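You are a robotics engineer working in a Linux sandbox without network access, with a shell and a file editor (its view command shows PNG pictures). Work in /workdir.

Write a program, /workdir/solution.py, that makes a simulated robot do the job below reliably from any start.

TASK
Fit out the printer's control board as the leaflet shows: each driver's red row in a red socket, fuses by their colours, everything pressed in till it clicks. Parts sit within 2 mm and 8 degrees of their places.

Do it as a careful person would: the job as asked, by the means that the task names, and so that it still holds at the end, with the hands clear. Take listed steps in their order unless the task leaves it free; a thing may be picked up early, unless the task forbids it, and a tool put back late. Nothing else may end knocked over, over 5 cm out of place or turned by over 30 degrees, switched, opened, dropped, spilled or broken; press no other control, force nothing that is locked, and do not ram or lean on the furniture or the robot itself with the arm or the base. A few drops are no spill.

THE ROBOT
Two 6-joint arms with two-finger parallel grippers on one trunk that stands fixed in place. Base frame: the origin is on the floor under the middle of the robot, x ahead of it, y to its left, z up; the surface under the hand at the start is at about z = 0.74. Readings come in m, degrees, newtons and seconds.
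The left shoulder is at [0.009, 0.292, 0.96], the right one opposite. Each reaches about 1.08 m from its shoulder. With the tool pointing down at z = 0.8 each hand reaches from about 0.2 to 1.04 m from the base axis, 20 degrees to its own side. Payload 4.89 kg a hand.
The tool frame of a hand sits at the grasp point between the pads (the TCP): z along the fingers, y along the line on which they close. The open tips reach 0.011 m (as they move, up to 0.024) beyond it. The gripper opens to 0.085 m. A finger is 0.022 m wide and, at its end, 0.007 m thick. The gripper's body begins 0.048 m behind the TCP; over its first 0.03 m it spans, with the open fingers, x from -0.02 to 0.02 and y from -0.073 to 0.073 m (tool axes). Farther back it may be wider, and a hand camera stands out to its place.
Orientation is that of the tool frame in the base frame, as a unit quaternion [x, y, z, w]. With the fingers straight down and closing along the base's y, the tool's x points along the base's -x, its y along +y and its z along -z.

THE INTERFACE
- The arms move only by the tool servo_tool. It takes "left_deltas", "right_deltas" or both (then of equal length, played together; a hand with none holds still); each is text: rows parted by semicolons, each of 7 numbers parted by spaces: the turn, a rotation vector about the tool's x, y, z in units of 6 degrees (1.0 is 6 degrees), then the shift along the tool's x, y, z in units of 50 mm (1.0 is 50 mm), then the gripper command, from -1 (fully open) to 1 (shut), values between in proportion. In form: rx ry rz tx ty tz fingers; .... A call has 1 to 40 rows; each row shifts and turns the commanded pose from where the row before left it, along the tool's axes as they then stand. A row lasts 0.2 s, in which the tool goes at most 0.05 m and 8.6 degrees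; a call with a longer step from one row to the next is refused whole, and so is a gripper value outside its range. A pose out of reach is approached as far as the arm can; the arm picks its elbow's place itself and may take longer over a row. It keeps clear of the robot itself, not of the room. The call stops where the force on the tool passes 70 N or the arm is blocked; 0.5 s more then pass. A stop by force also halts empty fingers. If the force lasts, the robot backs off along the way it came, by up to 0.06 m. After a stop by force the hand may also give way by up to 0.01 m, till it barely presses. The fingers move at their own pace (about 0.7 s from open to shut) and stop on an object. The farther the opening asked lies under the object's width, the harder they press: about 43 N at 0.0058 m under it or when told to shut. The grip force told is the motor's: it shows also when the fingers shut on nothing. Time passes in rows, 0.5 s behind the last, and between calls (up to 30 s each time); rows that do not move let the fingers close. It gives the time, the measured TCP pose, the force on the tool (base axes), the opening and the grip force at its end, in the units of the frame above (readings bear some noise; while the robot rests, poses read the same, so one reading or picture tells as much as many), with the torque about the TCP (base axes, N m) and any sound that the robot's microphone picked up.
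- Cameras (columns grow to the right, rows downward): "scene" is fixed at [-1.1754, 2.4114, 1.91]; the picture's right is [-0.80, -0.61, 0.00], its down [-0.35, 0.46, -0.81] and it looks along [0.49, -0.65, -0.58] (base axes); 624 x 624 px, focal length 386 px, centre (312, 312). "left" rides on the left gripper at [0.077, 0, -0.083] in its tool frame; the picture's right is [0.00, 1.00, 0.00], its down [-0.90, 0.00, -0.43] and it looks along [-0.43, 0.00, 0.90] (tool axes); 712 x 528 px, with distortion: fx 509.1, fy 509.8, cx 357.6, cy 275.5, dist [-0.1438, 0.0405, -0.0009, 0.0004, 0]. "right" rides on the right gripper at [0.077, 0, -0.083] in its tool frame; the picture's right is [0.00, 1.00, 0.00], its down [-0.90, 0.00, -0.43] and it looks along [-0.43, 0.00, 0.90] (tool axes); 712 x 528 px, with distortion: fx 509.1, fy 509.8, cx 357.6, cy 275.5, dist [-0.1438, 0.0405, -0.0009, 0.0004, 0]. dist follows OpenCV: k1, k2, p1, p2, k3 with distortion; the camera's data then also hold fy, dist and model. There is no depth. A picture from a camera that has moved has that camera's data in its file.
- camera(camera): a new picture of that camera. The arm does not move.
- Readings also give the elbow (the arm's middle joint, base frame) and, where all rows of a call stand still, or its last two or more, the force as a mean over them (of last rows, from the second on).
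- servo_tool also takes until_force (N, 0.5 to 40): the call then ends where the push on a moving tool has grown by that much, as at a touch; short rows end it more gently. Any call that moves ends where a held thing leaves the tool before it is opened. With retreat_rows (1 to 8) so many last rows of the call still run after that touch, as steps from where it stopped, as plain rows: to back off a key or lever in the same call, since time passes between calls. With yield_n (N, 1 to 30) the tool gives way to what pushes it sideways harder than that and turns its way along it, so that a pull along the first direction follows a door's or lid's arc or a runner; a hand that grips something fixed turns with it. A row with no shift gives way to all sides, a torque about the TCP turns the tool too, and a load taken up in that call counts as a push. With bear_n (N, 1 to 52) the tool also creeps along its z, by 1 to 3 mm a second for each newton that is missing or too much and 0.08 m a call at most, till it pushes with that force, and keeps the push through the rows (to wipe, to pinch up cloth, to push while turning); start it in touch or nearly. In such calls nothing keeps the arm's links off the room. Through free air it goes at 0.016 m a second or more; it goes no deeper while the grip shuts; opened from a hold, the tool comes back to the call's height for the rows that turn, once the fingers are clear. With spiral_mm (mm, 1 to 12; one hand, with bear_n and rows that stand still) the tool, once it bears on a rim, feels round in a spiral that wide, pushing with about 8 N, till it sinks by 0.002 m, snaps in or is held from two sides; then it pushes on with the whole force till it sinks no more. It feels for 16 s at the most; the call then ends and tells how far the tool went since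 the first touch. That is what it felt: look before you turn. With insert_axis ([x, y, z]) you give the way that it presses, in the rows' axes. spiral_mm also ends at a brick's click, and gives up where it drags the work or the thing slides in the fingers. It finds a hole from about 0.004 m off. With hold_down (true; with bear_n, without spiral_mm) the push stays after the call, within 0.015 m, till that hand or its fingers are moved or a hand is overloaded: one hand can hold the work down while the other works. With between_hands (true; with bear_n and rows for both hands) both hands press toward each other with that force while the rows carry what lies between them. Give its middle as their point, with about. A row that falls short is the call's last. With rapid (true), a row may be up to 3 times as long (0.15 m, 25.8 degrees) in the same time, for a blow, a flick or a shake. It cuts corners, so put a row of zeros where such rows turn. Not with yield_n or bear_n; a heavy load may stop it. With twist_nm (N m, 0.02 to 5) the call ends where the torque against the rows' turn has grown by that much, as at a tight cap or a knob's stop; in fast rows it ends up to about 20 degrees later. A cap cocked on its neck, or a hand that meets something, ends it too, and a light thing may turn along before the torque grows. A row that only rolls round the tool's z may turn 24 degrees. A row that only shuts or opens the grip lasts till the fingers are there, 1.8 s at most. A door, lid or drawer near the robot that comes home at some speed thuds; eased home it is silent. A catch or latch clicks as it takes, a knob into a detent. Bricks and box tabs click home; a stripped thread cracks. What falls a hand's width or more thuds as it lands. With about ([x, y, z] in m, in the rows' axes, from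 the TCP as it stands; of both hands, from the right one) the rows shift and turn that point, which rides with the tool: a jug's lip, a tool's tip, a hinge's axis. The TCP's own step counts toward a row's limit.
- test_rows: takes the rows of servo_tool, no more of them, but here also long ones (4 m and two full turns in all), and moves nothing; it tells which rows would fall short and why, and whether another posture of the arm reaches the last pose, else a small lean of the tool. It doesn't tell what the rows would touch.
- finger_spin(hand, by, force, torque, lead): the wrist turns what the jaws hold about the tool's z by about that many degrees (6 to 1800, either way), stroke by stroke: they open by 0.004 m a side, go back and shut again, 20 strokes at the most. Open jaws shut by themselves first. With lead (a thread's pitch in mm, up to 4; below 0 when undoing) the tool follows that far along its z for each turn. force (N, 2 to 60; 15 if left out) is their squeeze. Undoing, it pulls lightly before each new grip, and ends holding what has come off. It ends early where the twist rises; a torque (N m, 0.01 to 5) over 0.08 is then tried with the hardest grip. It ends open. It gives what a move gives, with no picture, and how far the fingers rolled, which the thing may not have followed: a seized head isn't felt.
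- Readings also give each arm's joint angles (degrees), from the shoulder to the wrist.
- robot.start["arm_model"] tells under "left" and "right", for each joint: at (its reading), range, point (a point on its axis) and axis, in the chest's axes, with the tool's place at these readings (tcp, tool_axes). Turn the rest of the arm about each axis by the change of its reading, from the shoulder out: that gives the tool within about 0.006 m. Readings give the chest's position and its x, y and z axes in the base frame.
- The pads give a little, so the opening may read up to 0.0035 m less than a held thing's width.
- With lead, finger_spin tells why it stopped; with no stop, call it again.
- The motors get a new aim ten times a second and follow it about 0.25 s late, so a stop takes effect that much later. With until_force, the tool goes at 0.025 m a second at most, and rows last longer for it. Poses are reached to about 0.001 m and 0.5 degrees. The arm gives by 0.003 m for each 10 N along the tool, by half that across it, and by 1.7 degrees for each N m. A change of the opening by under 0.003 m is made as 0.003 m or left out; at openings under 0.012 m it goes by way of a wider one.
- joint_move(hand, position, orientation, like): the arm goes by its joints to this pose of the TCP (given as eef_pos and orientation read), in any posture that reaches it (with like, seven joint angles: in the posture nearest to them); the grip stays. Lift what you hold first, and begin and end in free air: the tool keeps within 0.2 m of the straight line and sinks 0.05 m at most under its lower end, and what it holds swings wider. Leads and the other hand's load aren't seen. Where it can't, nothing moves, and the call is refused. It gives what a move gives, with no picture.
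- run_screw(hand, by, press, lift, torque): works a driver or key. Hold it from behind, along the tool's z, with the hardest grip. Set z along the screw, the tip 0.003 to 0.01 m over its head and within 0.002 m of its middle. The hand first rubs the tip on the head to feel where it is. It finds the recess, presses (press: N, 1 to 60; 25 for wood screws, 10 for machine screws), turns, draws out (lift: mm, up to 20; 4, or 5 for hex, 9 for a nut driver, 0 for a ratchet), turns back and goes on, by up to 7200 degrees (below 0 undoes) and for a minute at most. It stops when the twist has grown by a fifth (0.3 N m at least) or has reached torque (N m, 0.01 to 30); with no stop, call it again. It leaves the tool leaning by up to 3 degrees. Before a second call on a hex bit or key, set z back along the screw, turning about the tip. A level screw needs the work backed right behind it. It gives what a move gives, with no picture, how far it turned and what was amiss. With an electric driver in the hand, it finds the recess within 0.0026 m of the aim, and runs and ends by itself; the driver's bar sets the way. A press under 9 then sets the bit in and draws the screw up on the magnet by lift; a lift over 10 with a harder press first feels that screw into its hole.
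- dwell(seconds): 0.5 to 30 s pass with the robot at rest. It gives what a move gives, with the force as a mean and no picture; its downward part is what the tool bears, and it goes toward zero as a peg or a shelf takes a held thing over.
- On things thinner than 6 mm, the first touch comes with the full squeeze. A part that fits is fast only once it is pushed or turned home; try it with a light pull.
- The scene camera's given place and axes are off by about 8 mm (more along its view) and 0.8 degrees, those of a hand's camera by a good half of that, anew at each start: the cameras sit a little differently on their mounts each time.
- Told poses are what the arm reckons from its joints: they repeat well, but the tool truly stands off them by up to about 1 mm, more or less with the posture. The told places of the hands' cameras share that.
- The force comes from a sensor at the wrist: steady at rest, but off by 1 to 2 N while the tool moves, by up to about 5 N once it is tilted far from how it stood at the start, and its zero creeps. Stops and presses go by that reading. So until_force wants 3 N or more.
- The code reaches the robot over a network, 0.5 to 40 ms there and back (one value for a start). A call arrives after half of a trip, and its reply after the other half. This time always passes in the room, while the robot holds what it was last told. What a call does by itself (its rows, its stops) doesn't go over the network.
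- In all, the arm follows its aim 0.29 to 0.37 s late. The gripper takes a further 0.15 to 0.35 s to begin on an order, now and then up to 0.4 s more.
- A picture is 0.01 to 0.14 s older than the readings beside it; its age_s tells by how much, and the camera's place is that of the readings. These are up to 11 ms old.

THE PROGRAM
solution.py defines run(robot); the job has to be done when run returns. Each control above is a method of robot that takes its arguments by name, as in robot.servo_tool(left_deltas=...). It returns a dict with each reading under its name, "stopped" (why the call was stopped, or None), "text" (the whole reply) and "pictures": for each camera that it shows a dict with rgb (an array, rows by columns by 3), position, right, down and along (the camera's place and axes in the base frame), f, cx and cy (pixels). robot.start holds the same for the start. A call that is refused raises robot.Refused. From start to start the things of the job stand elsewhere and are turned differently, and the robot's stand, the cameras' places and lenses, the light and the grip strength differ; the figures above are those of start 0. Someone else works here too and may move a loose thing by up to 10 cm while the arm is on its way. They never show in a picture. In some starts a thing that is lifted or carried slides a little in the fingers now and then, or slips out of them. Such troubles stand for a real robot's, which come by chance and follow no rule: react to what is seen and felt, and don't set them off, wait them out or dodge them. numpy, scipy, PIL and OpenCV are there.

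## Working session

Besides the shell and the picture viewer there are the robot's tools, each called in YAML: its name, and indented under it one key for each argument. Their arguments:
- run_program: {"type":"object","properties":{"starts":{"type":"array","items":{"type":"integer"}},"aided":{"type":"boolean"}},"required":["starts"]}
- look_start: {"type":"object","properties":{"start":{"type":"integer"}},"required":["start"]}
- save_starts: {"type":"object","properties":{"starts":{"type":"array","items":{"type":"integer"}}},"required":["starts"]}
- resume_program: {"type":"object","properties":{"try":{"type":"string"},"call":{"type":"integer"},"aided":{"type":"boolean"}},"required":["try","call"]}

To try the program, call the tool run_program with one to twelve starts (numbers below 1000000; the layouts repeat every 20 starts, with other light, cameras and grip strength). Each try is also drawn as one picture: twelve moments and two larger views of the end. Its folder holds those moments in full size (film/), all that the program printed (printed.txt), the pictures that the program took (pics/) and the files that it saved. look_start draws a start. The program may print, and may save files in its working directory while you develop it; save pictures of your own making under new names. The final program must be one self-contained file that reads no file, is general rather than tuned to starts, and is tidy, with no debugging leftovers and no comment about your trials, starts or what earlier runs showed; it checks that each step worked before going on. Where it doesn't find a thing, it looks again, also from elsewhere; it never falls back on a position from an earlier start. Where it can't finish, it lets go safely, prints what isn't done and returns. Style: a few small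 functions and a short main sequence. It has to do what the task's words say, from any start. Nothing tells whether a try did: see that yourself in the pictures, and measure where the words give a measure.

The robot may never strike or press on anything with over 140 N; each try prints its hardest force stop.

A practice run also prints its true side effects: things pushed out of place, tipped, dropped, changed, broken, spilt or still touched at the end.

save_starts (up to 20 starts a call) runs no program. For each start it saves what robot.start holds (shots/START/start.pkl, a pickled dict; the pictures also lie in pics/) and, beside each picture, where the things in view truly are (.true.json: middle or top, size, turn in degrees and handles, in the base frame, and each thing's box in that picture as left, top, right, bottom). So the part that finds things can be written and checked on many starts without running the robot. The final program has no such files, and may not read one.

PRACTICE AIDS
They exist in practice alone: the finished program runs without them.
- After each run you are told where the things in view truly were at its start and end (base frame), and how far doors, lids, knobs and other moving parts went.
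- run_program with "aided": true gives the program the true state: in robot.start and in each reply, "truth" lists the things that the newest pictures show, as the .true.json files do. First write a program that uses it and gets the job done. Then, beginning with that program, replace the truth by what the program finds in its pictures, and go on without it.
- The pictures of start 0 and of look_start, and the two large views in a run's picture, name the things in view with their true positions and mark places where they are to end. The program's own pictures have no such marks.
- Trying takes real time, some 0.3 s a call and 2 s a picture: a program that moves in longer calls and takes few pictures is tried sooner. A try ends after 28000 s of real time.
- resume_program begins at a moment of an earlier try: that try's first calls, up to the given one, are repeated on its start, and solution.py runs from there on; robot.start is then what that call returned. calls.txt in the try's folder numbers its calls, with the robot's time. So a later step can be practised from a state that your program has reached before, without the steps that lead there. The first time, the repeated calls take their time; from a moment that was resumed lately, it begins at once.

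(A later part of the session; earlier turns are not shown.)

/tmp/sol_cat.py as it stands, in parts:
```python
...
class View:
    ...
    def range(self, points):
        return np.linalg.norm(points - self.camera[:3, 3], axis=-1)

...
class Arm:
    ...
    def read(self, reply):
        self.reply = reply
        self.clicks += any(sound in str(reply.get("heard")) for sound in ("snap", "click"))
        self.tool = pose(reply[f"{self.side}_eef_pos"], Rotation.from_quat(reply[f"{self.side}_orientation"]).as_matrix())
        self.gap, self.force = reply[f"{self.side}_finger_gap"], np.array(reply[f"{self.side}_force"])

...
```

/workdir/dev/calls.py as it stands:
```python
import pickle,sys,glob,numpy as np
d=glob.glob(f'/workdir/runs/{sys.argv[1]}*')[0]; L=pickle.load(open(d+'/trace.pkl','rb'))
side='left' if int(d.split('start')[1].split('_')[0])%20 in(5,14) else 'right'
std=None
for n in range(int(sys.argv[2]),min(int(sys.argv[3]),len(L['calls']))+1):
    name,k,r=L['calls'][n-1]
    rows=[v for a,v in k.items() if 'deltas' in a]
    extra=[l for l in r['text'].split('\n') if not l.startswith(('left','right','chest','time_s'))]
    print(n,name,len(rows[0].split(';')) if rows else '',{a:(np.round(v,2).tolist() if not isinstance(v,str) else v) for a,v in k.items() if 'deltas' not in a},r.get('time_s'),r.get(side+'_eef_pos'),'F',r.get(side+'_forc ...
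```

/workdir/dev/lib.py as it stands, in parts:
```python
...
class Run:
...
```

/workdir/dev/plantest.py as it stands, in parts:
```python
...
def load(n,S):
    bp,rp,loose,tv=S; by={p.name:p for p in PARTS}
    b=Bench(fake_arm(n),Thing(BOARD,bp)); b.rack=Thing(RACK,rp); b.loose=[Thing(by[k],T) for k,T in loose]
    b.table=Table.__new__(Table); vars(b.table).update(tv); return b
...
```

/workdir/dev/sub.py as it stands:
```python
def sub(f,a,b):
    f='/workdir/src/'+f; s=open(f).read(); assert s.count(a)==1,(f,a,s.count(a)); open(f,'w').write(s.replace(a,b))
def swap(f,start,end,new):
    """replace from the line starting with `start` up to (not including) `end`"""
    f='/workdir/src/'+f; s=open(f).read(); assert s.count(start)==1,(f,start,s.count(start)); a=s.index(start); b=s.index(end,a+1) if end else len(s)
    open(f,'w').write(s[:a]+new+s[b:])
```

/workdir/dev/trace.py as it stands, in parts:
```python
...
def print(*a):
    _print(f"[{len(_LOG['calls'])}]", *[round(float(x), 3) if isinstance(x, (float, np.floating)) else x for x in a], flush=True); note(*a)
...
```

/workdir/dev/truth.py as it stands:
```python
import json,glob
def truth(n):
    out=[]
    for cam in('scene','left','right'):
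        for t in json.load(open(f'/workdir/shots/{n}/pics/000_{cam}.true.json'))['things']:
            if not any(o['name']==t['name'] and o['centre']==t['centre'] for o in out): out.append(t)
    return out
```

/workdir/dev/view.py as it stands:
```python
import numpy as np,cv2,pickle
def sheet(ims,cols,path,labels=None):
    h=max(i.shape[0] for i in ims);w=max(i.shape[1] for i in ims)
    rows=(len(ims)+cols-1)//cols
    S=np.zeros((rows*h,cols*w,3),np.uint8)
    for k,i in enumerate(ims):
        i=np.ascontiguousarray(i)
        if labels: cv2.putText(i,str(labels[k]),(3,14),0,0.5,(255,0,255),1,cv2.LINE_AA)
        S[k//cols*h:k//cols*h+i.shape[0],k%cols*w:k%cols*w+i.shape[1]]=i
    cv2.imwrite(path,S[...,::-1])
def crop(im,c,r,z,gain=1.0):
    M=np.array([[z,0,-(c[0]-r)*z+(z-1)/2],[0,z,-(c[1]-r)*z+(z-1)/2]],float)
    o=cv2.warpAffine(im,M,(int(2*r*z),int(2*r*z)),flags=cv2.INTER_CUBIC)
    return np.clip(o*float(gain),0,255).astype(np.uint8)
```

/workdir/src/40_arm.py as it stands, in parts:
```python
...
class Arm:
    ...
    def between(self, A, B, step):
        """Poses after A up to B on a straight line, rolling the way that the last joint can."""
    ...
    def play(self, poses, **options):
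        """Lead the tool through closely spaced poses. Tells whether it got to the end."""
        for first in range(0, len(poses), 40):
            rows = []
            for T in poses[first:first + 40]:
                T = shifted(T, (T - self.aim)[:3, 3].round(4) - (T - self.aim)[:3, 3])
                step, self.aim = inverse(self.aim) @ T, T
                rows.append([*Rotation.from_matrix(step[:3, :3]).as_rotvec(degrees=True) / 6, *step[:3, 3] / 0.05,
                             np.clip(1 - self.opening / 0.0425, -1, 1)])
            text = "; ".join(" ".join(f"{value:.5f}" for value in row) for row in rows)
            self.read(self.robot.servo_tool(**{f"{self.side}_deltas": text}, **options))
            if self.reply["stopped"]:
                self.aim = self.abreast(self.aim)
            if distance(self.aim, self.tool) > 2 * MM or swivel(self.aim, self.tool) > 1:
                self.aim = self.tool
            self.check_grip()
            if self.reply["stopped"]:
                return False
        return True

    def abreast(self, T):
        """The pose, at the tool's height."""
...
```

run_program:
  starts: [1,4,6,10,12,15]
  aided: true

```text
start 1: the program crashed; ended at 819 s after 334 calls; force stops 0; side effects: cb fuse blue is still touched; picture: runs/025_start1/film.png
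truly, at the start (base frame, m): control unit middle [0.904, -0.174, 0.786], turned 96.0 degrees; stepper driver middle [0.907, -0.023, 0.747], turned 87.0 degrees; stepper driver middle [0.72, 0.062, 0.751], turned 81.0 degrees; stepper driver middle [0.852, 0.003, 0.751], turned -93.0 degrees; stepper driver middle [0.946, 0.026, 0.747], turned 141.0 degrees; stepper driver middle [0.971, -0.04, 0.747], turned -21.0 degrees; red fuse middle [0.927, -0.402, 0.742], turned 27.0 degrees; blue fuse middle [0.706, -0.165, 0.742], turned -59.0 degrees; yellow fuse middle [0.818, -0.417, 0.742], turned -128.0 degrees; relay middle [0.687, -0.334, 0.748], turned 160.0 degrees; terminal plug middle [0.722, -0.236, 0.746], turned -165.0 degrees; terminal plug middle [0.757, -0.373, 0.746], turned 158.0 degrees; fan mount middle [0.765, -0.115, 0.747], turned -86.0 degrees
truly, at the end (base frame, m): control unit middle [0.904, -0.174, 0.786], turned 96.0 degrees; stepper driver middle [0.858, -0.145, 0.804], turned 98.0 degrees; stepper driver middle [0.765, -0.312, 0.749], turned 151.0 degrees; stepper driver middle [0.822, -0.259, 0.747], turned 79.0 degrees; stepper driver middle [0.855, -0.12, 0.804], turned 96.0 degrees; stepper driver middle [0.804, -0.07, 0.75], turned -130.0 degrees; red fuse middle [0.814, -0.102, 0.742], turned -81.0 degrees; blue fuse middle [0.953, 0.001, 0.775], turned -46.0 degrees; yellow fuse middle [0.818, -0.417, 0.742], turned -128.0 degrees; relay middle [0.687, -0.334, 0.748], turned 160.0 degrees; terminal plug middle [0.722, -0.236, 0.746], turned -165.0 degrees; terminal plug middle [0.757, -0.373, 0.746], turned 158.0 degrees; fan mount middle [0.765, -0.115, 0.747], turned -86.0 degrees; red tape gun middle [0.866, 0.209, 0.769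], turned 10.0 degrees; control board leaflet middle [1.148, -0.221, 0.873], turned -79.0 degrees; fuse rack middle [0.852, -0.32, 0.745], turned -90.0 degrees
truly, parts that move: shipping carton back bottom flap turns from 90 (shut) to 0 (open) degrees: 0 at the start, 0 to 0 on the way, 0 at the end; shipping carton back wall turns from 90 (shut) to 0 (open) degrees: 178 at the start, 178 to 178 on the way, 178 at the end; shipping carton right bottom flap turns from 90 (shut) to 0 (open) degrees: -0 at the start, -0 to -0 on the way, -0 at the end; shipping carton right wall turns from 90 (shut) to 0 (open) degrees: 2 at the start, 2 to 2 on the way, 2 at the end; shipping carton back top flap turns from 90 (shut) to 0 (open) degrees: 0 at the start, 0 to 0 on the way, 0 at the end; shipping carton right top flap turns from 90 (shut) to 0 (open) degrees: -0 at the start, -0 to -0 on the way, -0 at the end
[46] inserting 0
[69] dropped driver
[91] dropped driver
[145] dropped driver
[200] dropped driver
[256] dropped driver
[297] dropped red fuse
[333] cpu 96.911
Traceback (most recent call last):
  File "solution.py", line 1497, in run
    try: _run(_Robot(robot))
         ~~~~^^^^^^^^^^^^^^^
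  File "solution.py", line 1454, in run
    arm.play(split(path[:k])); held, arm.held = arm.held, None
    ~~~~~~~~^^^^^^^^^^^^^^^^^
  File "solution.py", line 807, in play
    self.read(self.robot.servo_tool(**{f"{self.side}_deltas": text}, **options))
              ~~~~~~~~~~~~~~~~~~~~~^^^^^^^^^^^^^^^^^^^^^^^^^^^^^^^^^^^^^^^^^^^^
  File "solution.py", line 1485, in call
    r = getattr(self._r, name)(**k)
Refused: row 1 steps farther than a row can; nothing moved

start 4: the program crashed; ended at 477 s after 183 calls; force stops 0; side effects: none; picture: runs/025_start4/film.png
truly, at the start (base frame, m): control unit middle [0.845, -0.188, 0.786], turned -105.0 degrees; stepper driver middle [0.745, 0.017, 0.747], turned -107.0 degrees; stepper driver middle [0.65, -0.027, 0.747], turned -82.0 degrees; stepper driver middle [0.908, -0.037, 0.751], turned -83.0 degrees; stepper driver middle [0.858, 0.016, 0.747], turned 109.0 degrees; stepper driver middle [0.765, -0.034, 0.747], turned 148.0 degrees; red fuse middle [0.836, -0.339, 0.745], turned 96.0 degrees; blue fuse middle [0.732, -0.317, 0.744], turned 121.0 degrees; yellow fuse middle [0.753, -0.441, 0.742], turned -40.0 degrees; relay middle [0.785, -0.497, 0.748], turned 140.0 degrees; terminal plug middle [0.922, -0.336, 0.746], turned -109.0 degrees; terminal plug middle [0.926, -0.415, 0.746], turned -155.0 degrees; fan mount middle [0.695, -0.186, 0.747], turned 100.0 degrees; fuse rack middle [0.756, -0.349, 0.745], turned -84.0 degrees; red tape gun middle [0.816, 0.159, 0.769], turned 10.0 degrees; shipping carton right bottom flap middle [0.7, 0.365, 0.744], turned to -0.0 degrees (shut 90.0, open 0.0)
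truly, at the end (base frame, m): control unit middle [0.845, -0.188, 0.786], turned -104.0 degrees; stepper driver middle [0.871, -0.165, 0.807], turned -105.0 degrees; stepper driver middle [0.878, -0.138, 0.807], turned -104.0 degrees; stepper driver middle [0.908, -0.037, 0.751], turned -83.0 degrees; stepper driver middle [0.858, 0.016, 0.747], turned 109.0 degrees; stepper driver middle [0.765, -0.034, 0.747], turned 148.0 degrees; red fuse middle [0.836, -0.339, 0.745], turned 96.0 degrees; blue fuse middle [0.732, -0.317, 0.744], turned 121.0 degrees; terminal plug middle [0.922, -0.336, 0.746], turned -109.0 degrees; terminal plug middle [0.926, -0.415, 0.746], turned -155.0 degrees; fan mount middle [0.695, -0.186, 0.747], turned 100.0 degrees; fuse rack middle [0.756, -0.349, 0.745], turned -84.0 degrees; control board leaflet middle [1.075, -0.256, 0.873], turned -85.0 degrees; red tape gun middle [0.816, 0.159, 0.769], turned 10.0 degrees; shipping carton left bottom flap middle [0.7, 0.575, 0.748], turned to 0.0 degrees (shut 90.0, open 0.0)
truly, parts that move: shipping carton right bottom flap turns from 90 (shut) to 0 (open) degrees: -0 at the start, -0 to -0 on the way, -0 at the end; shipping carton back bottom flap turns from 90 (shut) to 0 (open) degrees: 0 at the start, 0 to 0 on the way, 0 at the end; shipping carton left bottom flap turns from 90 (shut) to 0 (open) degrees: 0 at the start, 0 to 0 on the way, 0 at the end; shipping carton right wall turns from 90 (shut) to 0 (open) degrees: 2 at the start, 2 to 2 on the way, 2 at the end; shipping carton back wall turns from 90 (shut) to 0 (open) degrees: 178 at the start, 178 to 178 on the way, 178 at the end; shipping carton right top flap turns from 90 (shut) to 0 (open) degrees: -0 at the start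, -0 to -0 on the way, -0 at the end; shipping carton back top flap turns from 90 (shut) to 0 (open) degrees: 0 at the start, 0 to 0 on the way, 0 at the end
[49] inserting 2
[103] driver: it is not in the fingers
[183] cpu 97.997
Traceback (most recent call last):
  File "solution.py", line 1497, in run
    try: _run(_Robot(robot))
         ~~~~^^^^^^^^^^^^^^^
  File "solution.py", line 1442, in run
    triple()
    ~~~~~~^^
  File "solution.py", line 1438, in triple
    if max(t['size']) < 0.04 and c[2] > 0.785 and not any(np.linalg.norm(c - k) < 0.004 for k in known):
           ~^^^^^^^^
KeyError: 'size'

start 6: the program crashed; ended at 1079 s after 443 calls; force stops 0; side effects: none; picture: runs/025_start6/film.png
truly, at the start (base frame, m): control unit middle [0.832, -0.16, 0.786], turned -90.0 degrees; stepper driver middle [0.648, -0.14, 0.747], turned -143.0 degrees; stepper driver middle [0.805, 0.025, 0.747], turned -84.0 degrees; stepper driver middle [0.927, -0.045, 0.747], turned 88.0 degrees; stepper driver middle [0.712, -0.01, 0.747], turned 135.0 degrees; stepper driver middle [0.875, 0.028, 0.747], turned -85.0 degrees; red fuse middle [0.867, -0.287, 0.744], turned 133.0 degrees; blue fuse middle [0.787, -0.413, 0.742], turned -33.0 degrees; yellow fuse middle [0.784, -0.332, 0.745], turned 46.0 degrees; relay middle [0.953, -0.359, 0.748], turned -31.0 degrees; terminal plug middle [0.639, -0.288, 0.746], turned -64.0 degrees; terminal plug middle [0.651, -0.21, 0.746], turned 86.0 degrees; fan mount middle [0.716, -0.167, 0.747], turned 91.0 degrees; fuse rack middle [0.802, -0.32, 0.745], turned -90.0 degrees; red tape gun middle [0.816, 0.209, 0.769], turned 10.0 degrees
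truly, at the end (base frame, m): control unit middle [0.832, -0.16, 0.786], turned -90.0 degrees; stepper driver middle [0.852, -0.104, 0.807], turned -90.0 degrees; stepper driver middle [0.852, -0.16, 0.807], turned -90.0 degrees; stepper driver middle [0.852, -0.216, 0.807], turned -90.0 degrees; stepper driver middle [0.852, -0.132, 0.807], turned -90.0 degrees; stepper driver middle [0.852, -0.188, 0.807], turned -90.0 degrees; red fuse middle [0.867, -0.287, 0.744], turned 133.0 degrees; blue fuse middle [0.787, -0.413, 0.742], turned -33.0 degrees; yellow fuse middle [0.784, -0.332, 0.745], turned 46.0 degrees; relay middle [0.953, -0.359, 0.748], turned -31.0 degrees; terminal plug middle [0.639, -0.288, 0.746], turned -64.0 degrees; terminal plug middle [0.651, -0.21, 0.746], turned 86.0 degrees; fan mount middle [0.716, -0.167, 0.747], turned 91.0 degrees; fuse rack middle [0.802, -0.32, 0.745], turned -90.0 degrees; control board leaflet middle [1.135, -0.136, 0.873], turned -98.0 degrees; shipping carton left bottom flap middle [0.7, 0.625, 0.748], turned to 0.0 degrees (shut 90.0, open 0.0)
truly, parts that move: shipping carton left bottom flap turns from 90 (shut) to 0 (open) degrees: 0 at the start, 0 to 0 on the way, 0 at the end; shipping carton back bottom flap turns from 90 (shut) to 0 (open) degrees: 0 at the start, 0 to 0 on the way, 0 at the end; shipping carton back wall turns from 90 (shut) to 0 (open) degrees: 178 at the start, 178 to 178 on the way, 178 at the end; shipping carton right bottom flap turns from 90 (shut) to 0 (open) degrees: -0 at the start, -0 to -0 on the way, -0 at the end; shipping carton right wall turns from 90 (shut) to 0 (open) degrees: 2 at the start, 2 to 2 on the way, 2 at the end; shipping carton back top flap turns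 from 90 (shut) to 0 (open) degrees: 0 at the start, 0 to 0 on the way, 0 at the end; shipping carton right top flap turns from 90 (shut) to 0 (open) degrees: -0 at the start, -0 to -0 on the way, -0 at the end
[45] inserting 5
[122] driver: it has shifted in the fingers
[286] driver: it has shifted in the fingers
[443] cpu 172.27
Traceback (most recent call last):
  File "solution.py", line 1497, in run
    try: _run(_Robot(robot))
         ~~~~^^^^^^^^^^^^^^^
  File "solution.py", line 1442, in run
    triple()
    ~~~~~~^^
  File "solution.py", line 1438, in triple
    if max(t['size']) < 0.04 and c[2] > 0.785 and not any(np.linalg.norm(c - k) < 0.004 for k in known):
           ~^^^^^^^^
KeyError: 'size'

start 10: the program crashed; ended at 642 s after 275 calls; force stops 0; side effects: none; picture: runs/025_start10/film.png
truly, at the start (base frame, m): control unit middle [0.835, -0.24, 0.786], turned 7.0 degrees; stepper driver middle [0.895, -0.045, 0.747], turned 56.0 degrees; stepper driver middle [0.804, 0.014, 0.747], turned -89.0 degrees; stepper driver middle [0.747, -0.064, 0.747], turned 31.0 degrees; stepper driver middle [0.887, -0.002, 0.747], turned 87.0 degrees; stepper driver middle [0.824, -0.034, 0.747], turned 31.0 degrees; red fuse middle [0.938, -0.371, 0.742], turned 154.0 degrees; blue fuse middle [0.678, -0.451, 0.742], turned 127.0 degrees; yellow fuse middle [0.934, -0.438, 0.742], turned -94.0 degrees; relay middle [0.688, -0.3, 0.748], turned 123.0 degrees; terminal plug middle [0.636, -0.291, 0.746], turned -178.0 degrees; terminal plug middle [0.644, -0.236, 0.746], turned 68.0 degrees; fan mount middle [0.665, -0.052, 0.747], turned -76.0 degrees; fuse rack middle [0.802, -0.37, 0.745], turned -90.0 degrees; red tape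 gun middle [0.816, 0.159, 0.769], turned 10.0 degrees
truly, at the end (base frame, m): control unit middle [0.835, -0.24, 0.786], turned 7.0 degrees; stepper driver middle [0.895, -0.045, 0.747], turned 56.0 degrees; stepper driver middle [0.805, -0.224, 0.807], turned 7.0 degrees; stepper driver middle [0.777, -0.227, 0.807], turned 7.0 degrees; stepper driver middle [0.887, -0.002, 0.747], turned 87.0 degrees; stepper driver middle [0.832, -0.22, 0.807], turned 7.0 degrees; red fuse middle [0.938, -0.371, 0.742], turned 154.0 degrees; blue fuse middle [0.678, -0.451, 0.742], turned 127.0 degrees; yellow fuse middle [0.934, -0.438, 0.742], turned -94.0 degrees; relay middle [0.688, -0.3, 0.748], turned 123.0 degrees; terminal plug middle [0.636, -0.291, 0.746], turned -178.0 degrees; terminal plug middle [0.644, -0.236, 0.746], turned 68.0 degrees; fan mount middle [0.665, -0.052, 0.747], turned -76.0 degrees; fuse rack middle [0.802, -0.37, 0.745], turned -90.0 degrees; control board leaflet middle [1.12, -0.178, 0.873], turned -93.0 degrees; shipping carton left bottom flap middle [0.7, 0.575, 0.748], turned to 0.0 degrees (shut 90.0, open 0.0)
truly, parts that move: shipping carton left bottom flap turns from 90 (shut) to 0 (open) degrees: 0 at the start, 0 to 0 on the way, 0 at the end; shipping carton right bottom flap turns from 90 (shut) to 0 (open) degrees: -0 at the start, -0 to -0 on the way, -0 at the end; shipping carton right wall turns from 90 (shut) to 0 (open) degrees: 2 at the start, 2 to 2 on the way, 2 at the end; shipping carton right top flap turns from 90 (shut) to 0 (open) degrees: -0 at the start, -0 to -0 on the way, -0 at the end
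[44] inserting 3
[50] driver: it is not where it was
[134] driver: it is not in the fingers
[275] cpu 135.551
Traceback (most recent call last):
  File "solution.py", line 1497, in run
    try: _run(_Robot(robot))
         ~~~~^^^^^^^^^^^^^^^
  File "solution.py", line 1442, in run
    triple()
    ~~~~~~^^
  File "solution.py", line 1438, in triple
    if max(t['size']) < 0.04 and c[2] > 0.785 and not any(np.linalg.norm(c - k) < 0.004 for k in known):
           ~^^^^^^^^
KeyError: 'size'

start 12: the program ran to its end; ended at 1888 s after 731 calls; force stops 0; side effects: none; picture: runs/025_start12/film.png
truly, at the start (base frame, m): control unit middle [0.867, -0.185, 0.786], turned 175.0 degrees; stepper driver middle [0.67, 0.022, 0.747], turned 38.0 degrees; stepper driver middle [0.708, -0.062, 0.747], turned -107.0 degrees; stepper driver middle [0.758, -0.028, 0.747], turned -119.0 degrees; stepper driver middle [0.97, 0.046, 0.747], turned 86.0 degrees; stepper driver middle [0.8, 0.06, 0.747], turned 50.0 degrees; red fuse middle [0.943, -0.292, 0.742], turned 12.0 degrees; blue fuse middle [0.745, -0.41, 0.742], turned 76.0 degrees; yellow fuse middle [0.812, -0.382, 0.742], turned -87.0 degrees; relay middle [0.701, -0.473, 0.748], turned -87.0 degrees; terminal plug middle [0.734, -0.378, 0.746], turned 84.0 degrees; terminal plug middle [0.797, -0.442, 0.746], turned 127.0 degrees; fan mount middle [0.682, -0.193, 0.747], turned 120.0 degrees; fuse rack middle [0.802, -0.32, 0.745], turned -90.0 degrees; red tape gun middle [0.816, 0.209, 0.769], turned 10.0 degrees
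truly, at the end (base frame, m): control unit middle [0.903, -0.126, 0.786], turned 177.0 degrees; stepper driver middle [0.958, -0.149, 0.807], turned 177.0 degrees; stepper driver middle [0.93, -0.147, 0.807], turned 177.0 degrees; stepper driver middle [0.902, -0.146, 0.807], turned 177.0 degrees; stepper driver middle [0.731, -0.221, 0.747], turned -159.0 degrees; stepper driver middle [0.874, -0.357, 0.747], turned 40.0 degrees; red fuse middle [0.946, -0.037, 0.742], turned -26.0 degrees; blue fuse middle [0.756, -0.05, 0.749], turned 86.0 degrees; yellow fuse middle [0.791, -0.052, 0.742], turned 70.0 degrees; relay middle [1.063, 0.152, 0.748], turned -85.0 degrees; terminal plug middle [0.79, 0.036, 0.746], turned -97.0 degrees; terminal plug middle [0.757, -0.028, 0.746], turned -179.0 degrees; fan mount middle [0.673, -0.197, 0.747], turned 116.0 degrees; red tape gun middle [0.816, 0.209, 0.769], turned 10.0 degrees; shipping carton right top flap middle [0.864, 0.415, 0.744], turned to -0.0 degrees (shut 90.0, open 0.0); shipping carton right wall middle [0.782, 0.415, 0.744], turned to 2.0 degrees (shut 90.0, open 0.0)
truly, parts that move: shipping carton left bottom flap turns from 90 (shut) to 0 (open) degrees: 0 at the start, 0 to 0 on the way, 0 at the end; shipping carton back bottom flap turns from 90 (shut) to 0 (open) degrees: 0 at the start, 0 to 0 on the way, 0 at the end; shipping carton back wall turns from 90 (shut) to 0 (open) degrees: 178 at the start, 178 to 178 on the way, 178 at the end; shipping carton right bottom flap turns from 90 (shut) to 0 (open) degrees: -0 at the start, -0 to -0 on the way, -0 at the end; shipping carton right wall turns from 90 (shut) to 0 (open) degrees: 2 at the start, 2 to 2 on the way, 2 at the end; shipping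 carton back top flap turns from 90 (shut) to 0 (open) degrees: 0 at the start, 0 to 0 on the way, 0 at the end; shipping carton right top flap turns from 90 (shut) to 0 (open) degrees: -0 at the start, -0 to -0 on the way, -0 at the end
[56] inserting 3
[156] driver: it is not where it was
[270] driver: it does not go in
[393] dropped driver
[448] dropped driver
[487] dropped red fuse
[509] blue fuse it is not in the fingers
[559] yellow fuse it is not in the fingers
[612] dropped relay
[653] dropped plug
[693] dropped plug
[712] fan mount it is not in the fingers
[731] cpu 223.932

start 15: the program crashed; ended at 763 s after 335 calls; force stops 0; side effects: none; picture: runs/025_start15/film.png
truly, at the start (base frame, m): control unit middle [0.833, -0.243, 0.786], turned -111.0 degrees; stepper driver middle [0.637, -0.165, 0.747], turned -45.0 degrees; stepper driver middle [0.72, -0.051, 0.747], turned -138.0 degrees; stepper driver middle [0.69, -0.132, 0.747], turned -45.0 degrees; stepper driver middle [0.81, -0.101, 0.747], turned -116.0 degrees; stepper driver middle [0.963, -0.055, 0.747], turned 164.0 degrees; red fuse middle [0.904, -0.447, 0.742], turned 83.0 degrees; blue fuse middle [0.797, -0.401, 0.745], turned 23.0 degrees; yellow fuse middle [0.767, -0.468, 0.742], turned -113.0 degrees; relay middle [0.643, -0.486, 0.748], turned 151.0 degrees; terminal plug middle [0.968, -0.25, 0.746], turned -121.0 degrees; terminal plug middle [0.952, -0.383, 0.746], turned 138.0 degrees; fan mount middle [0.696, -0.3, 0.747], turned -93.0 degrees; red tape gun middle [0.816, 0.109, 0.769], turned 10.0 degrees; shipping carton right bottom flap middle [0.7, 0.315, 0.744], turned to -0.0 degrees (shut 90.0, open 0.0); shipping carton right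 wall middle [0.782, 0.315, 0.744], turned to 2.0 degrees (shut 90.0, open 0.0)
truly, at the end (base frame, m): control unit middle [0.833, -0.244, 0.786], turned -111.0 degrees; stepper driver middle [0.872, -0.199, 0.807], turned -112.0 degrees; stepper driver middle [0.852, -0.251, 0.807], turned -111.0 degrees; stepper driver middle [0.862, -0.225, 0.807], turned -112.0 degrees; stepper driver middle [0.842, -0.277, 0.807], turned -112.0 degrees; stepper driver middle [0.832, -0.303, 0.807], turned -111.0 degrees; red fuse middle [0.904, -0.447, 0.742], turned 83.0 degrees; blue fuse middle [0.797, -0.401, 0.745], turned 23.0 degrees; yellow fuse middle [0.767, -0.468, 0.742], turned -113.0 degrees; relay middle [0.643, -0.486, 0.748], turned 151.0 degrees; terminal plug middle [0.968, -0.25, 0.746], turned -121.0 degrees; terminal plug middle [0.952, -0.383, 0.746], turned 138.0 degrees; fan mount middle [0.696, -0.3, 0.747], turned -93.0 degrees; fuse rack middle [0.825, -0.398, 0.745], turned -89.0 degrees; control board leaflet middle [1.12, -0.319, 0.873], turned -96.0 degrees; shipping carton left bottom flap middle [0.7, 0.525, 0.748], turned to 0.0 degrees (shut 90.0, open 0.0)
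truly, parts that move: shipping carton right bottom flap turns from 90 (shut) to 0 (open) degrees: -0 at the start, -0 to -0 on the way, -0 at the end; shipping carton right wall turns from 90 (shut) to 0 (open) degrees: 2 at the start, 2 to 2 on the way, 2 at the end; shipping carton back wall turns from 90 (shut) to 0 (open) degrees: 178 at the start, 178 to 178 on the way, 178 at the end; shipping carton left bottom flap turns from 90 (shut) to 0 (open) degrees: 0 at the start, 0 to 0 on the way, 0 at the end; shipping carton back top flap turns from 90 (shut) to 0 (open) degrees: 0 at the start, 0 to 0 on the way, 0 at the end; shipping carton right top flap turns from 90 (shut) to 0 (open) degrees: -0 at the start, -0 to -0 on the way, -0 at the end
[41] inserting 5
[185] driver: it is not where it was
[335] cpu 112.713
Traceback (most recent call last):
  File "solution.py", line 1497, in run
    try: _run(_Robot(robot))
         ~~~~^^^^^^^^^^^^^^^
  File "solution.py", line 1442, in run
    triple()
    ~~~~~~^^
  File "solution.py", line 1438, in triple
    if max(t['size']) < 0.04 and c[2] > 0.785 and not any(np.linalg.norm(c - k) < 0.004 for k in known):
           ~^^^^^^^^
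KeyError: 'size'
```

```bash
cd /workdir; python3 dev/calls.py 025_start1 331 334 230; cat > /tmp/a.py <<'E'
exec(open('dev/lib.py').read())
R=Run('025_start12'); last=None
for n,c in enumerate(R.calls,1):
    for t in c[2].get('truth',[]):
        if t['name']=='control unit' and (t['centre'],t['yaw'])!=last: last=(t['centre'],t['yaw']); print(n,last)
E
python3 /tmp/a.py | head -20; awk -F'[][]' '$2>=215 && $2<=272' runs/025_start12/notes.txt | grep -v "steer\| part " | cut -c1-210 | head -40
```

```text
331 servo_tool 4 {'bear_n': 16, 'insert_axis': [-0.0, 0.0, 1.0]} 850.0 [0.9006, -0.1449, 0.8332] F [-3.7, -0.5, 15.5] gap 0.014 44.8 [] []
332 servo_tool 4 {'bear_n': 24, 'insert_axis': [-0.0, 0.0, 1.0]} 851.4 [0.9003, -0.1451, 0.832] F [-7.1, -3.0, 22.5] gap 0.014 45.2 ['heard: snap'] ['heard']
333 servo_tool 4 {'bear_n': 24, 'insert_axis': [-0.0, 0.0, 1.0]} 852.8 [0.9003, -0.1451, 0.8319] F [-7.7, -3.1, 24.5] gap 0.014 44.5 [] []
334 servo_tool 4 {'bear_n': 2, 'insert_axis': [-0.0, 0.0, 1.0]} 854.3 [0.9004, -0.1451, 0.8319] F [-2.8, -1.9, 2.1] gap 0.014 44.9 [] []
1 ([0.867, -0.185, 0.786], 175.0)
14 ([0.905, -0.126, 0.786], 177.0)
236 ([0.904, -0.126, 0.786], 177.0)
254 ([0.903, -0.126, 0.786], 177.0)
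[216] lower [ 1.03  0.16 -0.44] [-0.5  0.7  0.1] None
[218] closed 14.0 14.0 [-0.3  0.4  0.2] [ 1.03  0.16 -0.44] 44.3
[222] sight held [0.03 0.17 0.01] [-0.08  0.03  0.11] 0.54 board [0.68 0.63 0.1 ] 794.3 0.043 0.611
[223] lower [ 0.56  0.28 -1.19] [ 0.   0.5 -0.5] None
[225] sight held [ 0.  0. -0.] [-0.06  0.02  0.08] 0.547 board [ 0.1  -0.06 -0.08] 794.2 0.006 0.61
[227] lower [-0.1 -0.   6.1] [-0.7  0.3  0.4] stopped in row 6 (right hand): the force on the tool changed by as much as was a
[227] touch [ 0.15  0.02 -2.41] [-0.   -0.02  0.22] [-0.7  0.3  0.4] 14.0 None [([0.904, -0.145, 0.812], 177.0, 0)]
[228] bear [ 0.24  0.19 -2.61] [ 0.11 -0.02  0.22] [-3.7 -2.1  5.5] 14.0 None [([0.904, -0.145, 0.812], 177.0, 0)]
[231] sight held [-0.13 -0.   -0.08] [-0.06 -0.05  0.09] 0.489 board [-0.17 -0.23  0.03] 794.2 -0.046 0.579
[234] lower [1.3 0.6 8.6] [0.1 0.3 0.3] stopped in row 5 (right hand): the force on the tool changed by as much as was a
[234] touch [-0.75 -0.29  0.35] [-0.08  0.25  0.06] [0.1 0.3 0.3] 14.0 None [([0.903, -0.145, 0.812], 177.0, 0)]
[235] bear [-0.85  0.59 -1.15] [-0.3   0.13  0.06] [ 1.7 -1.4  2. ] 14.0 None [([0.903, -0.146, 0.81], 177.0, 0)]
[238] sight held [-0.06  0.03 -0.01] [-0.05 -0.06  0.06] 0.522 board [-0.25  0.29  0.09] 794.3 -0.023 0.6
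[241] lower [0.8 0.6 9.2] [-0.7  0.3  1.1] stopped in row 5 (right hand): the force on the tool changed by as much as was a
[241] touch [ 0.71 -0.25  0.12] [ 0.23 -0.33  0.02] [-0.7  0.3  1.1] 14.0 None [([0.9, -0.144, 0.811], 177.0, 0)]
[242] bear [ 0.71 -0.25  0.02] [ 0.23 -0.33  0.02] [-2.1  0.   5.1] 14.0 None [([0.9, -0.144, 0.811], 177.0, 0)]
[245] sight held [-0.03  0.02 -0.  ] [-0.03 -0.05  0.04] 0.53 board [-0.11 -0.08 -0.02] 794.3 -0.001 0.558
[252] lower [ 1.2 -0.3  9.5] [0.  0.7 0.3] stopped in row 4 (right hand): the force on the tool changed by as much as was a
[252] touch [-1.78  0.75  0.81] [-0.21 -0.09 -0.02] [0.  0.7 0.3] 14.0 None [([0.903, -0.145, 0.811], 177.0, 0)]
[253] bear [-1.99  0.88 -2.08] [-0.11  0.15 -0.14] [ 2.5 -0.9  2.9] 14.0 None [([0.903, -0.146, 0.808], 177.0, 0)]
[256] sight held [-0.12  0.09 -0.09] [-0.01  0.    0.01] 0.532 board [-0.97  0.13 -0.14] 794.1 -0.152 0.585
[259] lower [ 0.9  0.4 11.2] [-0.7  0.9  1. ] stopped in row 4 (right hand): the force on the tool changed by as much as was a
[259] touch [-0.15  0.97  2.41] [ 0.06 -0.43  0.  ] [-0.7  0.9  1. ] 14.0 None [([0.899, -0.145, 0.811], 177.0, 0)]
[260] bear [-0.2   0.97  2.41] [ 0.05 -0.32  0.  ] [-1.4 -0.4  5.8] 14.0 None [([0.899, -0.145, 0.811], 177.0, 0)]
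[263] sight held [ 0.13 -0.05  0.11] [-0.03 -0.06  0.05] 0.552 board [ 0.27 -0.    0.07] 794.2 0.002 0.564
[268] lower [ 0.9  0.4 10.5] [-0.7  0.2  0.7] stopped in row 4 (right hand): the force on the tool changed by as much as was a
[268] touch [ 0.33 -1.25  2.3 ] [ 0.06 -0.49 -0.04] [-0.7  0.2  0.7] 14.0 None [([0.9, -0.143, 0.813], 177.0, 0)]
[269] bear [ 0.37 -1.25  2.3 ] [ 0.06 -0.37 -0.05] [-2.5 -0.2  6.8] 14.0 None [([0.9, -0.143, 0.813], 177.0, 0)]
[270] driver: it does not go in
```

```bash
cd /workdir; cat > dev/touches.py <<'E'
import glob,re,sys,numpy as np
rows={}
for f in sorted(sum([glob.glob(f'runs/{p}/notes.txt') for p in sys.argv[1:]],[])):
    part=None;cur=None
    for l in open(f):
        w=l.split()
        if len(w)<2: continue
        nums=lambda:[float(x) for x in re.findall(r'-?\d+\.?\d*',l.split(']',1)[1])]
        if w[1]=='==': part=w[-1]; tries=0
        if w[1]=='rim': rows.setdefault(part+' rim',[]).append(round(nums()[2],1))
        if w[1]=='touch': cur=dict(run=f.split('/')[1][2:],n=w[0],t=nums()[2],k=tries,F=0,ok=False); tries+=1; rows.setdefault(part,[]).append(cur)
        if w[1]=='bear' and cur: cur['b']=nums()[2]
        if w[1]=='press' and cur: cur['F']=nums()[0]; cur['ok']|='snap' in l
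        if w[1]=='pressed' and cur: cur['end']=nums()[2]
for p,R in rows.items():
    if p.endswith('rim'): print(p,sorted(R)); continue
    ok=[r for r in R if r['ok']]
    print(p,len(R),'ok',len(ok),'touch',np.percentile([r['t'] for r in ok],[0,10,50,90,100]).round(1),'bear',np.percentile([r['b'] for r in ok],[0,10,50,90,100]).round(1),'end',np.percentile([r['end'] for r in ok if 'end' in r],[0,10,50,90,100]).round(1))
    print('   first tries not ok',[(r['run'],r['n'],r['t'],r.get('b'),r['F']) for r in R if not r['ok'] and r['k']==0])
E
python3 dev/touches.py '020_*' '024_*' '025_*'; python3 dev/calls.py 025_start1 328 334 230 | head -0; python3 - <<'E'
import pickle
C=pickle.load(open('/workdir/runs/025_start1/trace.pkl','rb'))['calls']
for c in C[-2:]: print(c[0],str(c[1])[-100:],c[2]['stopped'],c[2]['right_eef_pos'],c[2]['right_joint angles'],c[2]['text'][:300])
E
```

```text
driver 80 ok 55 touch [-6.2 -5.7 -4.9 -2.6 -0.2] bear [-6.5 -5.9 -5.3 -3.5 -3.2] end [-8.6 -7.3 -6.6 -4.9 -4.4]
   first tries not ok [('0_start5', '[275]', -8.78, -14.34, 52.0), ('0_start9', '[269]', -1.92, -1.82, 0), ('0_start9', '[326]', -2.54, -2.54, 0), ('4_start13', '[547]', -3.23, -3.23, 52.0), ('4_start13', '[729]', -8.69, -10.78, 46.0), ('4_start3', '[79]', 1.59, 1.59, 0), ('4_start8', '[235]', -2.82, -2.83, 0), ('4_start8', '[469]', -2.01, -2.01, 0), ('5_start12', '[227]', -2.41, -2.61, 0), ('5_start6', '[181]', -2.75, -2.95, 0), ('5_start6', '[236]', -2.66, -2.66, 0), ('5_start6', '[346]', -4.73, -4.73, 52.0)]
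fuse rim [-2.0, -1.5, -1.5, -1.3, -0.9, -0.7, -0.6, -0.6, -0.3, -0.2, -0.2, -0.1]
fuse 12 ok 12 touch [-1.8 -1.5 -0.9 -0.6 -0.3] bear [-2.7 -2.  -1.2 -0.7 -0.7] end [-8.5 -8.  -7.  -6.2 -5.7]
   first tries not ok []
relay rim [-4.7, -3.9, -1.1, 0.2]
relay 4 ok 4 touch [-5.3 -5.3 -3.3 -1.1 -0.9] bear [-5.4 -5.4 -3.4 -1.2 -1.1] end [-12.1 -11.9 -10.   -7.8  -7.5]
   first tries not ok []
plug rim [-1.2, -0.7, -0.5, -0.3, 0.1, 1.4]
plug 6 ok 6 touch [-2.9 -2.4 -1.5 -0.5  0. ] bear [-3.  -2.6 -1.6 -1.2 -1.1] end [-9.7 -9.  -8.2 -7.9 -7.8]
   first tries not ok []
mount 4 ok 4 touch [-6.1 -5.9 -5.2 -3.4 -2.8] bear [-6.2 -6.2 -5.9 -5.5 -5.4] end [-8.  -7.8 -7.1 -6.8 -6.8]
   first tries not ok []
servo_tool .00000 -0.05888 -0.00008 -0.01152 1.00000; 0.00000 0.00000 0.00000 0.04711 0.00006 0.00921 1.00000'} None [0.6916, 0.0419, 0.7662] [36.6, 74.4, 0.0, 81.9, 232.5, 125.4, 7.9] time_s: 812.5
left_eef_pos: [0.4679, 0.6103, 1.1203]
left_orientation: [-0.214, 0.977, 0.0, 0.001]
left_force: [-0.1, 0.5, -0.5]
left_wrist_torque: [-0.07, -0.01, 0.0]
left_finger_gap: 0.0853
left_finger_force: 0.1
left_joint angles: [-42.3, -8.4, 0.0, 101.1, 92.8, 90.0, -17.6]
left_elbow: [0.0191, 
servo_tool 008 -0.20172 -0.17277 -0.13554 1.00000; 0.10719 0.09114 0.37275 -0.21231 -0.18014 -0.04697 1.00000'} None [0.9536, -0.0069, 0.8017] [16.9, 84.3, 0.0, 4.7, 104.2, 89.5, 60.1] time_s: 818.8
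left_eef_pos: [0.4682, 0.6102, 1.1202]
left_orientation: [-0.214, 0.977, 0.0, 0.001]
left_force: [-0.4, 0.9, -0.1]
left_wrist_torque: [-0.14, -0.06, 0.02]
left_finger_gap: 0.0853
left_finger_force: 0.1
left_joint angles: [-42.3, -8.4, 0.0, 101.1, 92.8, 90.0, -17.6]
left_elbow: [0.0191,Exception ignored on flushing sys.stdout:
BrokenPipeError: [Errno 32] Broken pipe
```

```bash
cd /workdir; cat > /tmp/ed.py <<'E'
exec(open('dev/sub.py').read())
sub('40_arm.py','''        for first in range(0, len(poses), 40):
            rows = []
            for T in poses[first:first + 40]:
''','''        while poses:
            rows, poses = [], self.between(self.aim, poses[0], 0.045) + poses[1:]
            for T in poses[:40]:
''')
sub('40_arm.py','''                return False
        return True
''','''                return False
            poses = poses[40:]
        return True
''')
E
python3 /tmp/ed.py
for x in "020_start9 255 272" "020_start9 312 330" "024_start13 535 560" "024_start3 68 90" "024_start8 222 240" "024_start8 457 480" "025_start6 170 190" "025_start6 225 245" "025_start6 335 362"; do set -- $x; echo "== $1"; awk -F'[][]' -v a=$2 -v b=$3 '$2>=a && $2<=b' runs/$1/notes.txt | grep -E "closed|touch|bear|pressed|slid|sight" | sed -E 's/ +/ /g; s/(touch|bear|pressed) (\[[^]]*\]) \[[^]]*\] \[[^]]*\]/\1 \2/; s/(closed [^ ]* [^ ]*) \[[^]]*\]/\1/; s/sight held (\[[^]]*\]) \[[^]]*\]/sight \1/' | cut -c1-120 | awk '!/sight/ || !s++'; done
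```

```text
== 020_start9
[259] closed 14.0 14.0 [ 0.42 0.58 -0.97] 48.8
[263] sight [-0.11 0.23 -0.1 ] 0.549 board [-0.09 -0.48 -0.45] 793.8 0.076 0.586
[269] touch [ 0.72 0.26 -1.92] 14.0 None [([0.852, -0.145, 0.812], 88.0, 1)]
[270] bear [ 0.61 0.22 -1.82] 14.0 None [([0.853, -0.145, 0.812], 88.0, 1)]
== 020_start9
[312] closed 14.0 14.0 [ 0.67 1.74 -0.08] 49.2
[316] has slid? [-0.37 0.02 -0. ] 0.205
[316] sight [-2.74 0. 0.27] 0.588 board [ 0.15 -0.3 0.16] 793.8 0.012 0.596
[326] touch [ 0.57 0.33 -2.54] 14.0 None [([0.853, -0.117, 0.812], 88.0, 1)]
[327] bear [ 0.57 0.43 -2.54] 14.0 None [([0.853, -0.117, 0.812], 88.0, 1)]
== 024_start13
[537] sight [-0.23 -0.09 -0.17] 0.513 board [0.86 1.27 0.83] 793.9 -0.057 0.517
[540] has slid? [-0.03 -0. -0. ] 0.449
[547] touch [ 0.59 0.25 -3.23] 10.1 None [([0.86, -0.194, 0.813], -97.0, 3)]
[548] bear [ 0.49 0.38 -3.23] 10.1 None [([0.86, -0.194, 0.813], -97.0, 3)]
[558] has slid? [-0.36 -0. -0. ] 0.357
== 024_start3
[69] closed 14.0 14.0 [-0.83 0.03 -0.07] 45.6
[73] sight [-0.21 -0.07 -0.16] 0.628 board [ 0.26 -0.24 -0.07] 793.6 -0.013 0.58
[79] touch [ 0.06 -0.06 1.59] 14.0 None [([0.848, -0.099, 0.813], -81.0, 0)]
[80] bear [ 0.02 -0.02 1.59] 14.0 None [([0.848, -0.099, 0.813], -81.0, 0)]
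[86] touch [ 0.02 -0.27 -2.12] 14.0 None [([0.848, -0.098, 0.811], -81.0, 0)]
[87] bear [-0.5 -0.28 -5.22] 14.0 None [([0.848, -0.098, 0.808], -81.0, 0)]
[90] pressed [-0.44 -0.59 -6.22] 14.0 None [([0.848, -0.098, 0.807], -81.0, 0)]
== 024_start8
[226] closed 9.9 10.0 [ 0.5 1.25 -0.29] 51.6
[230] sight [0.21 0.29 0.14] 0.705 board [ 0.07 -0.01 -0.46] 793.6 -0.047 0.503
[235] touch [ 0.63 -0.3 -2.82] 9.9 None [([0.866, -0.159, 0.811], -90.0, 0)]
[236] bear [ 0.55 -0.26 -2.83] 9.9 None [([0.866, -0.159, 0.811], -90.0, 1)]
== 024_start8
[459] closed 14.1 14.0 [-1.21 1.4 0.21] 51.7
[463] sight [0.37 0.15 0.25] 0.604 board [ 0.28 1.01 -0.11] 793.5 0.014 0.58
[469] touch [ 0.31 0.04 -2.01] 14.1 None [([0.864, -0.215, 0.812], -90.0, 1)]
[470] bear [ 0.36 -0.01 -2.01] 14.1 None [([0.864, -0.215, 0.812], -90.0, 0)]
[477] touch [-0.15 0.39 -3.19] 14.1 None [([0.865, -0.216, 0.808], -90.0, 0)]
[478] bear [-0.19 0.53 -3.29] 14.1 None [([0.865, -0.216, 0.808], -90.0, 0)]
== 025_start6
[170] closed 14.1 14.0 [ 0.4 -0.04 -1.12] 36.6
[175] has slid? [-0.48 0.02 0. ] 0.438
[175] sight [ 1.21 -0.01 -2.82] 0.5 board [-0.07 0.43 0.57] 794.5 0.091 0.582
[181] touch [-0.63 0.09 -2.75] 14.1 None [([0.852, -0.132, 0.808], -90.0, 1)]
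[182] bear [-0.63 0.38 -2.95] 14.1 None [([0.852, -0.132, 0.808], -90.0, 1)]
[185] has slid? [-0.21 0.07 0.01] 0.382
[189] touch [-0.6 0.37 -3. ] 14.1 None [([0.852, -0.132, 0.808], -90.0, 1)]
[190] bear [-0.5 0.45 -3.2 ] 14.1 None [([0.852, -0.133, 0.808], -90.0, 2)]
== 025_start6
[225] closed 14.1 14.0 [ 0.48 1.29 -0.18] 36.8
[230] sight [-0.09 0.01 -0.07] 0.534 board [ 0.13 -0.21 -0.3 ] 794.0 -0.055 0.508
[236] touch [ 0.16 0. -2.66] 14.1 None [([0.852, -0.16, 0.811], -90.0, 0)]
[237] bear [ 0.16 0. -2.66] 14.1 None [([0.852, -0.16, 0.811], -90.0, 0)]
[244] touch [-0.84 -0.13 -3.2 ] 14.1 None [([0.852, -0.16, 0.808], -90.0, 1)]
[245] bear [-0.78 -0.09 -3.3 ] 14.1 None [([0.852, -0.16, 0.808], -90.0, 1)]
== 025_start6
[339] sight [-0.04 0.04 -0.03] 0.467 board [-0.31 0.26 0.06] 794.2 0.104 0.518
[342] has slid? [0.02 0.04 0.01] 0.447
[346] touch [ 0.28 0.3 -4.73] 14.1 None [([0.852, -0.186, 0.813], -90.0, 1)]
[347] bear [ 0.38 0.4 -4.73] 14.1 None [([0.852, -0.186, 0.813], -90.0, 1)]
[357] has slid? [-0.73 0.01 -0. ] 0.439
```

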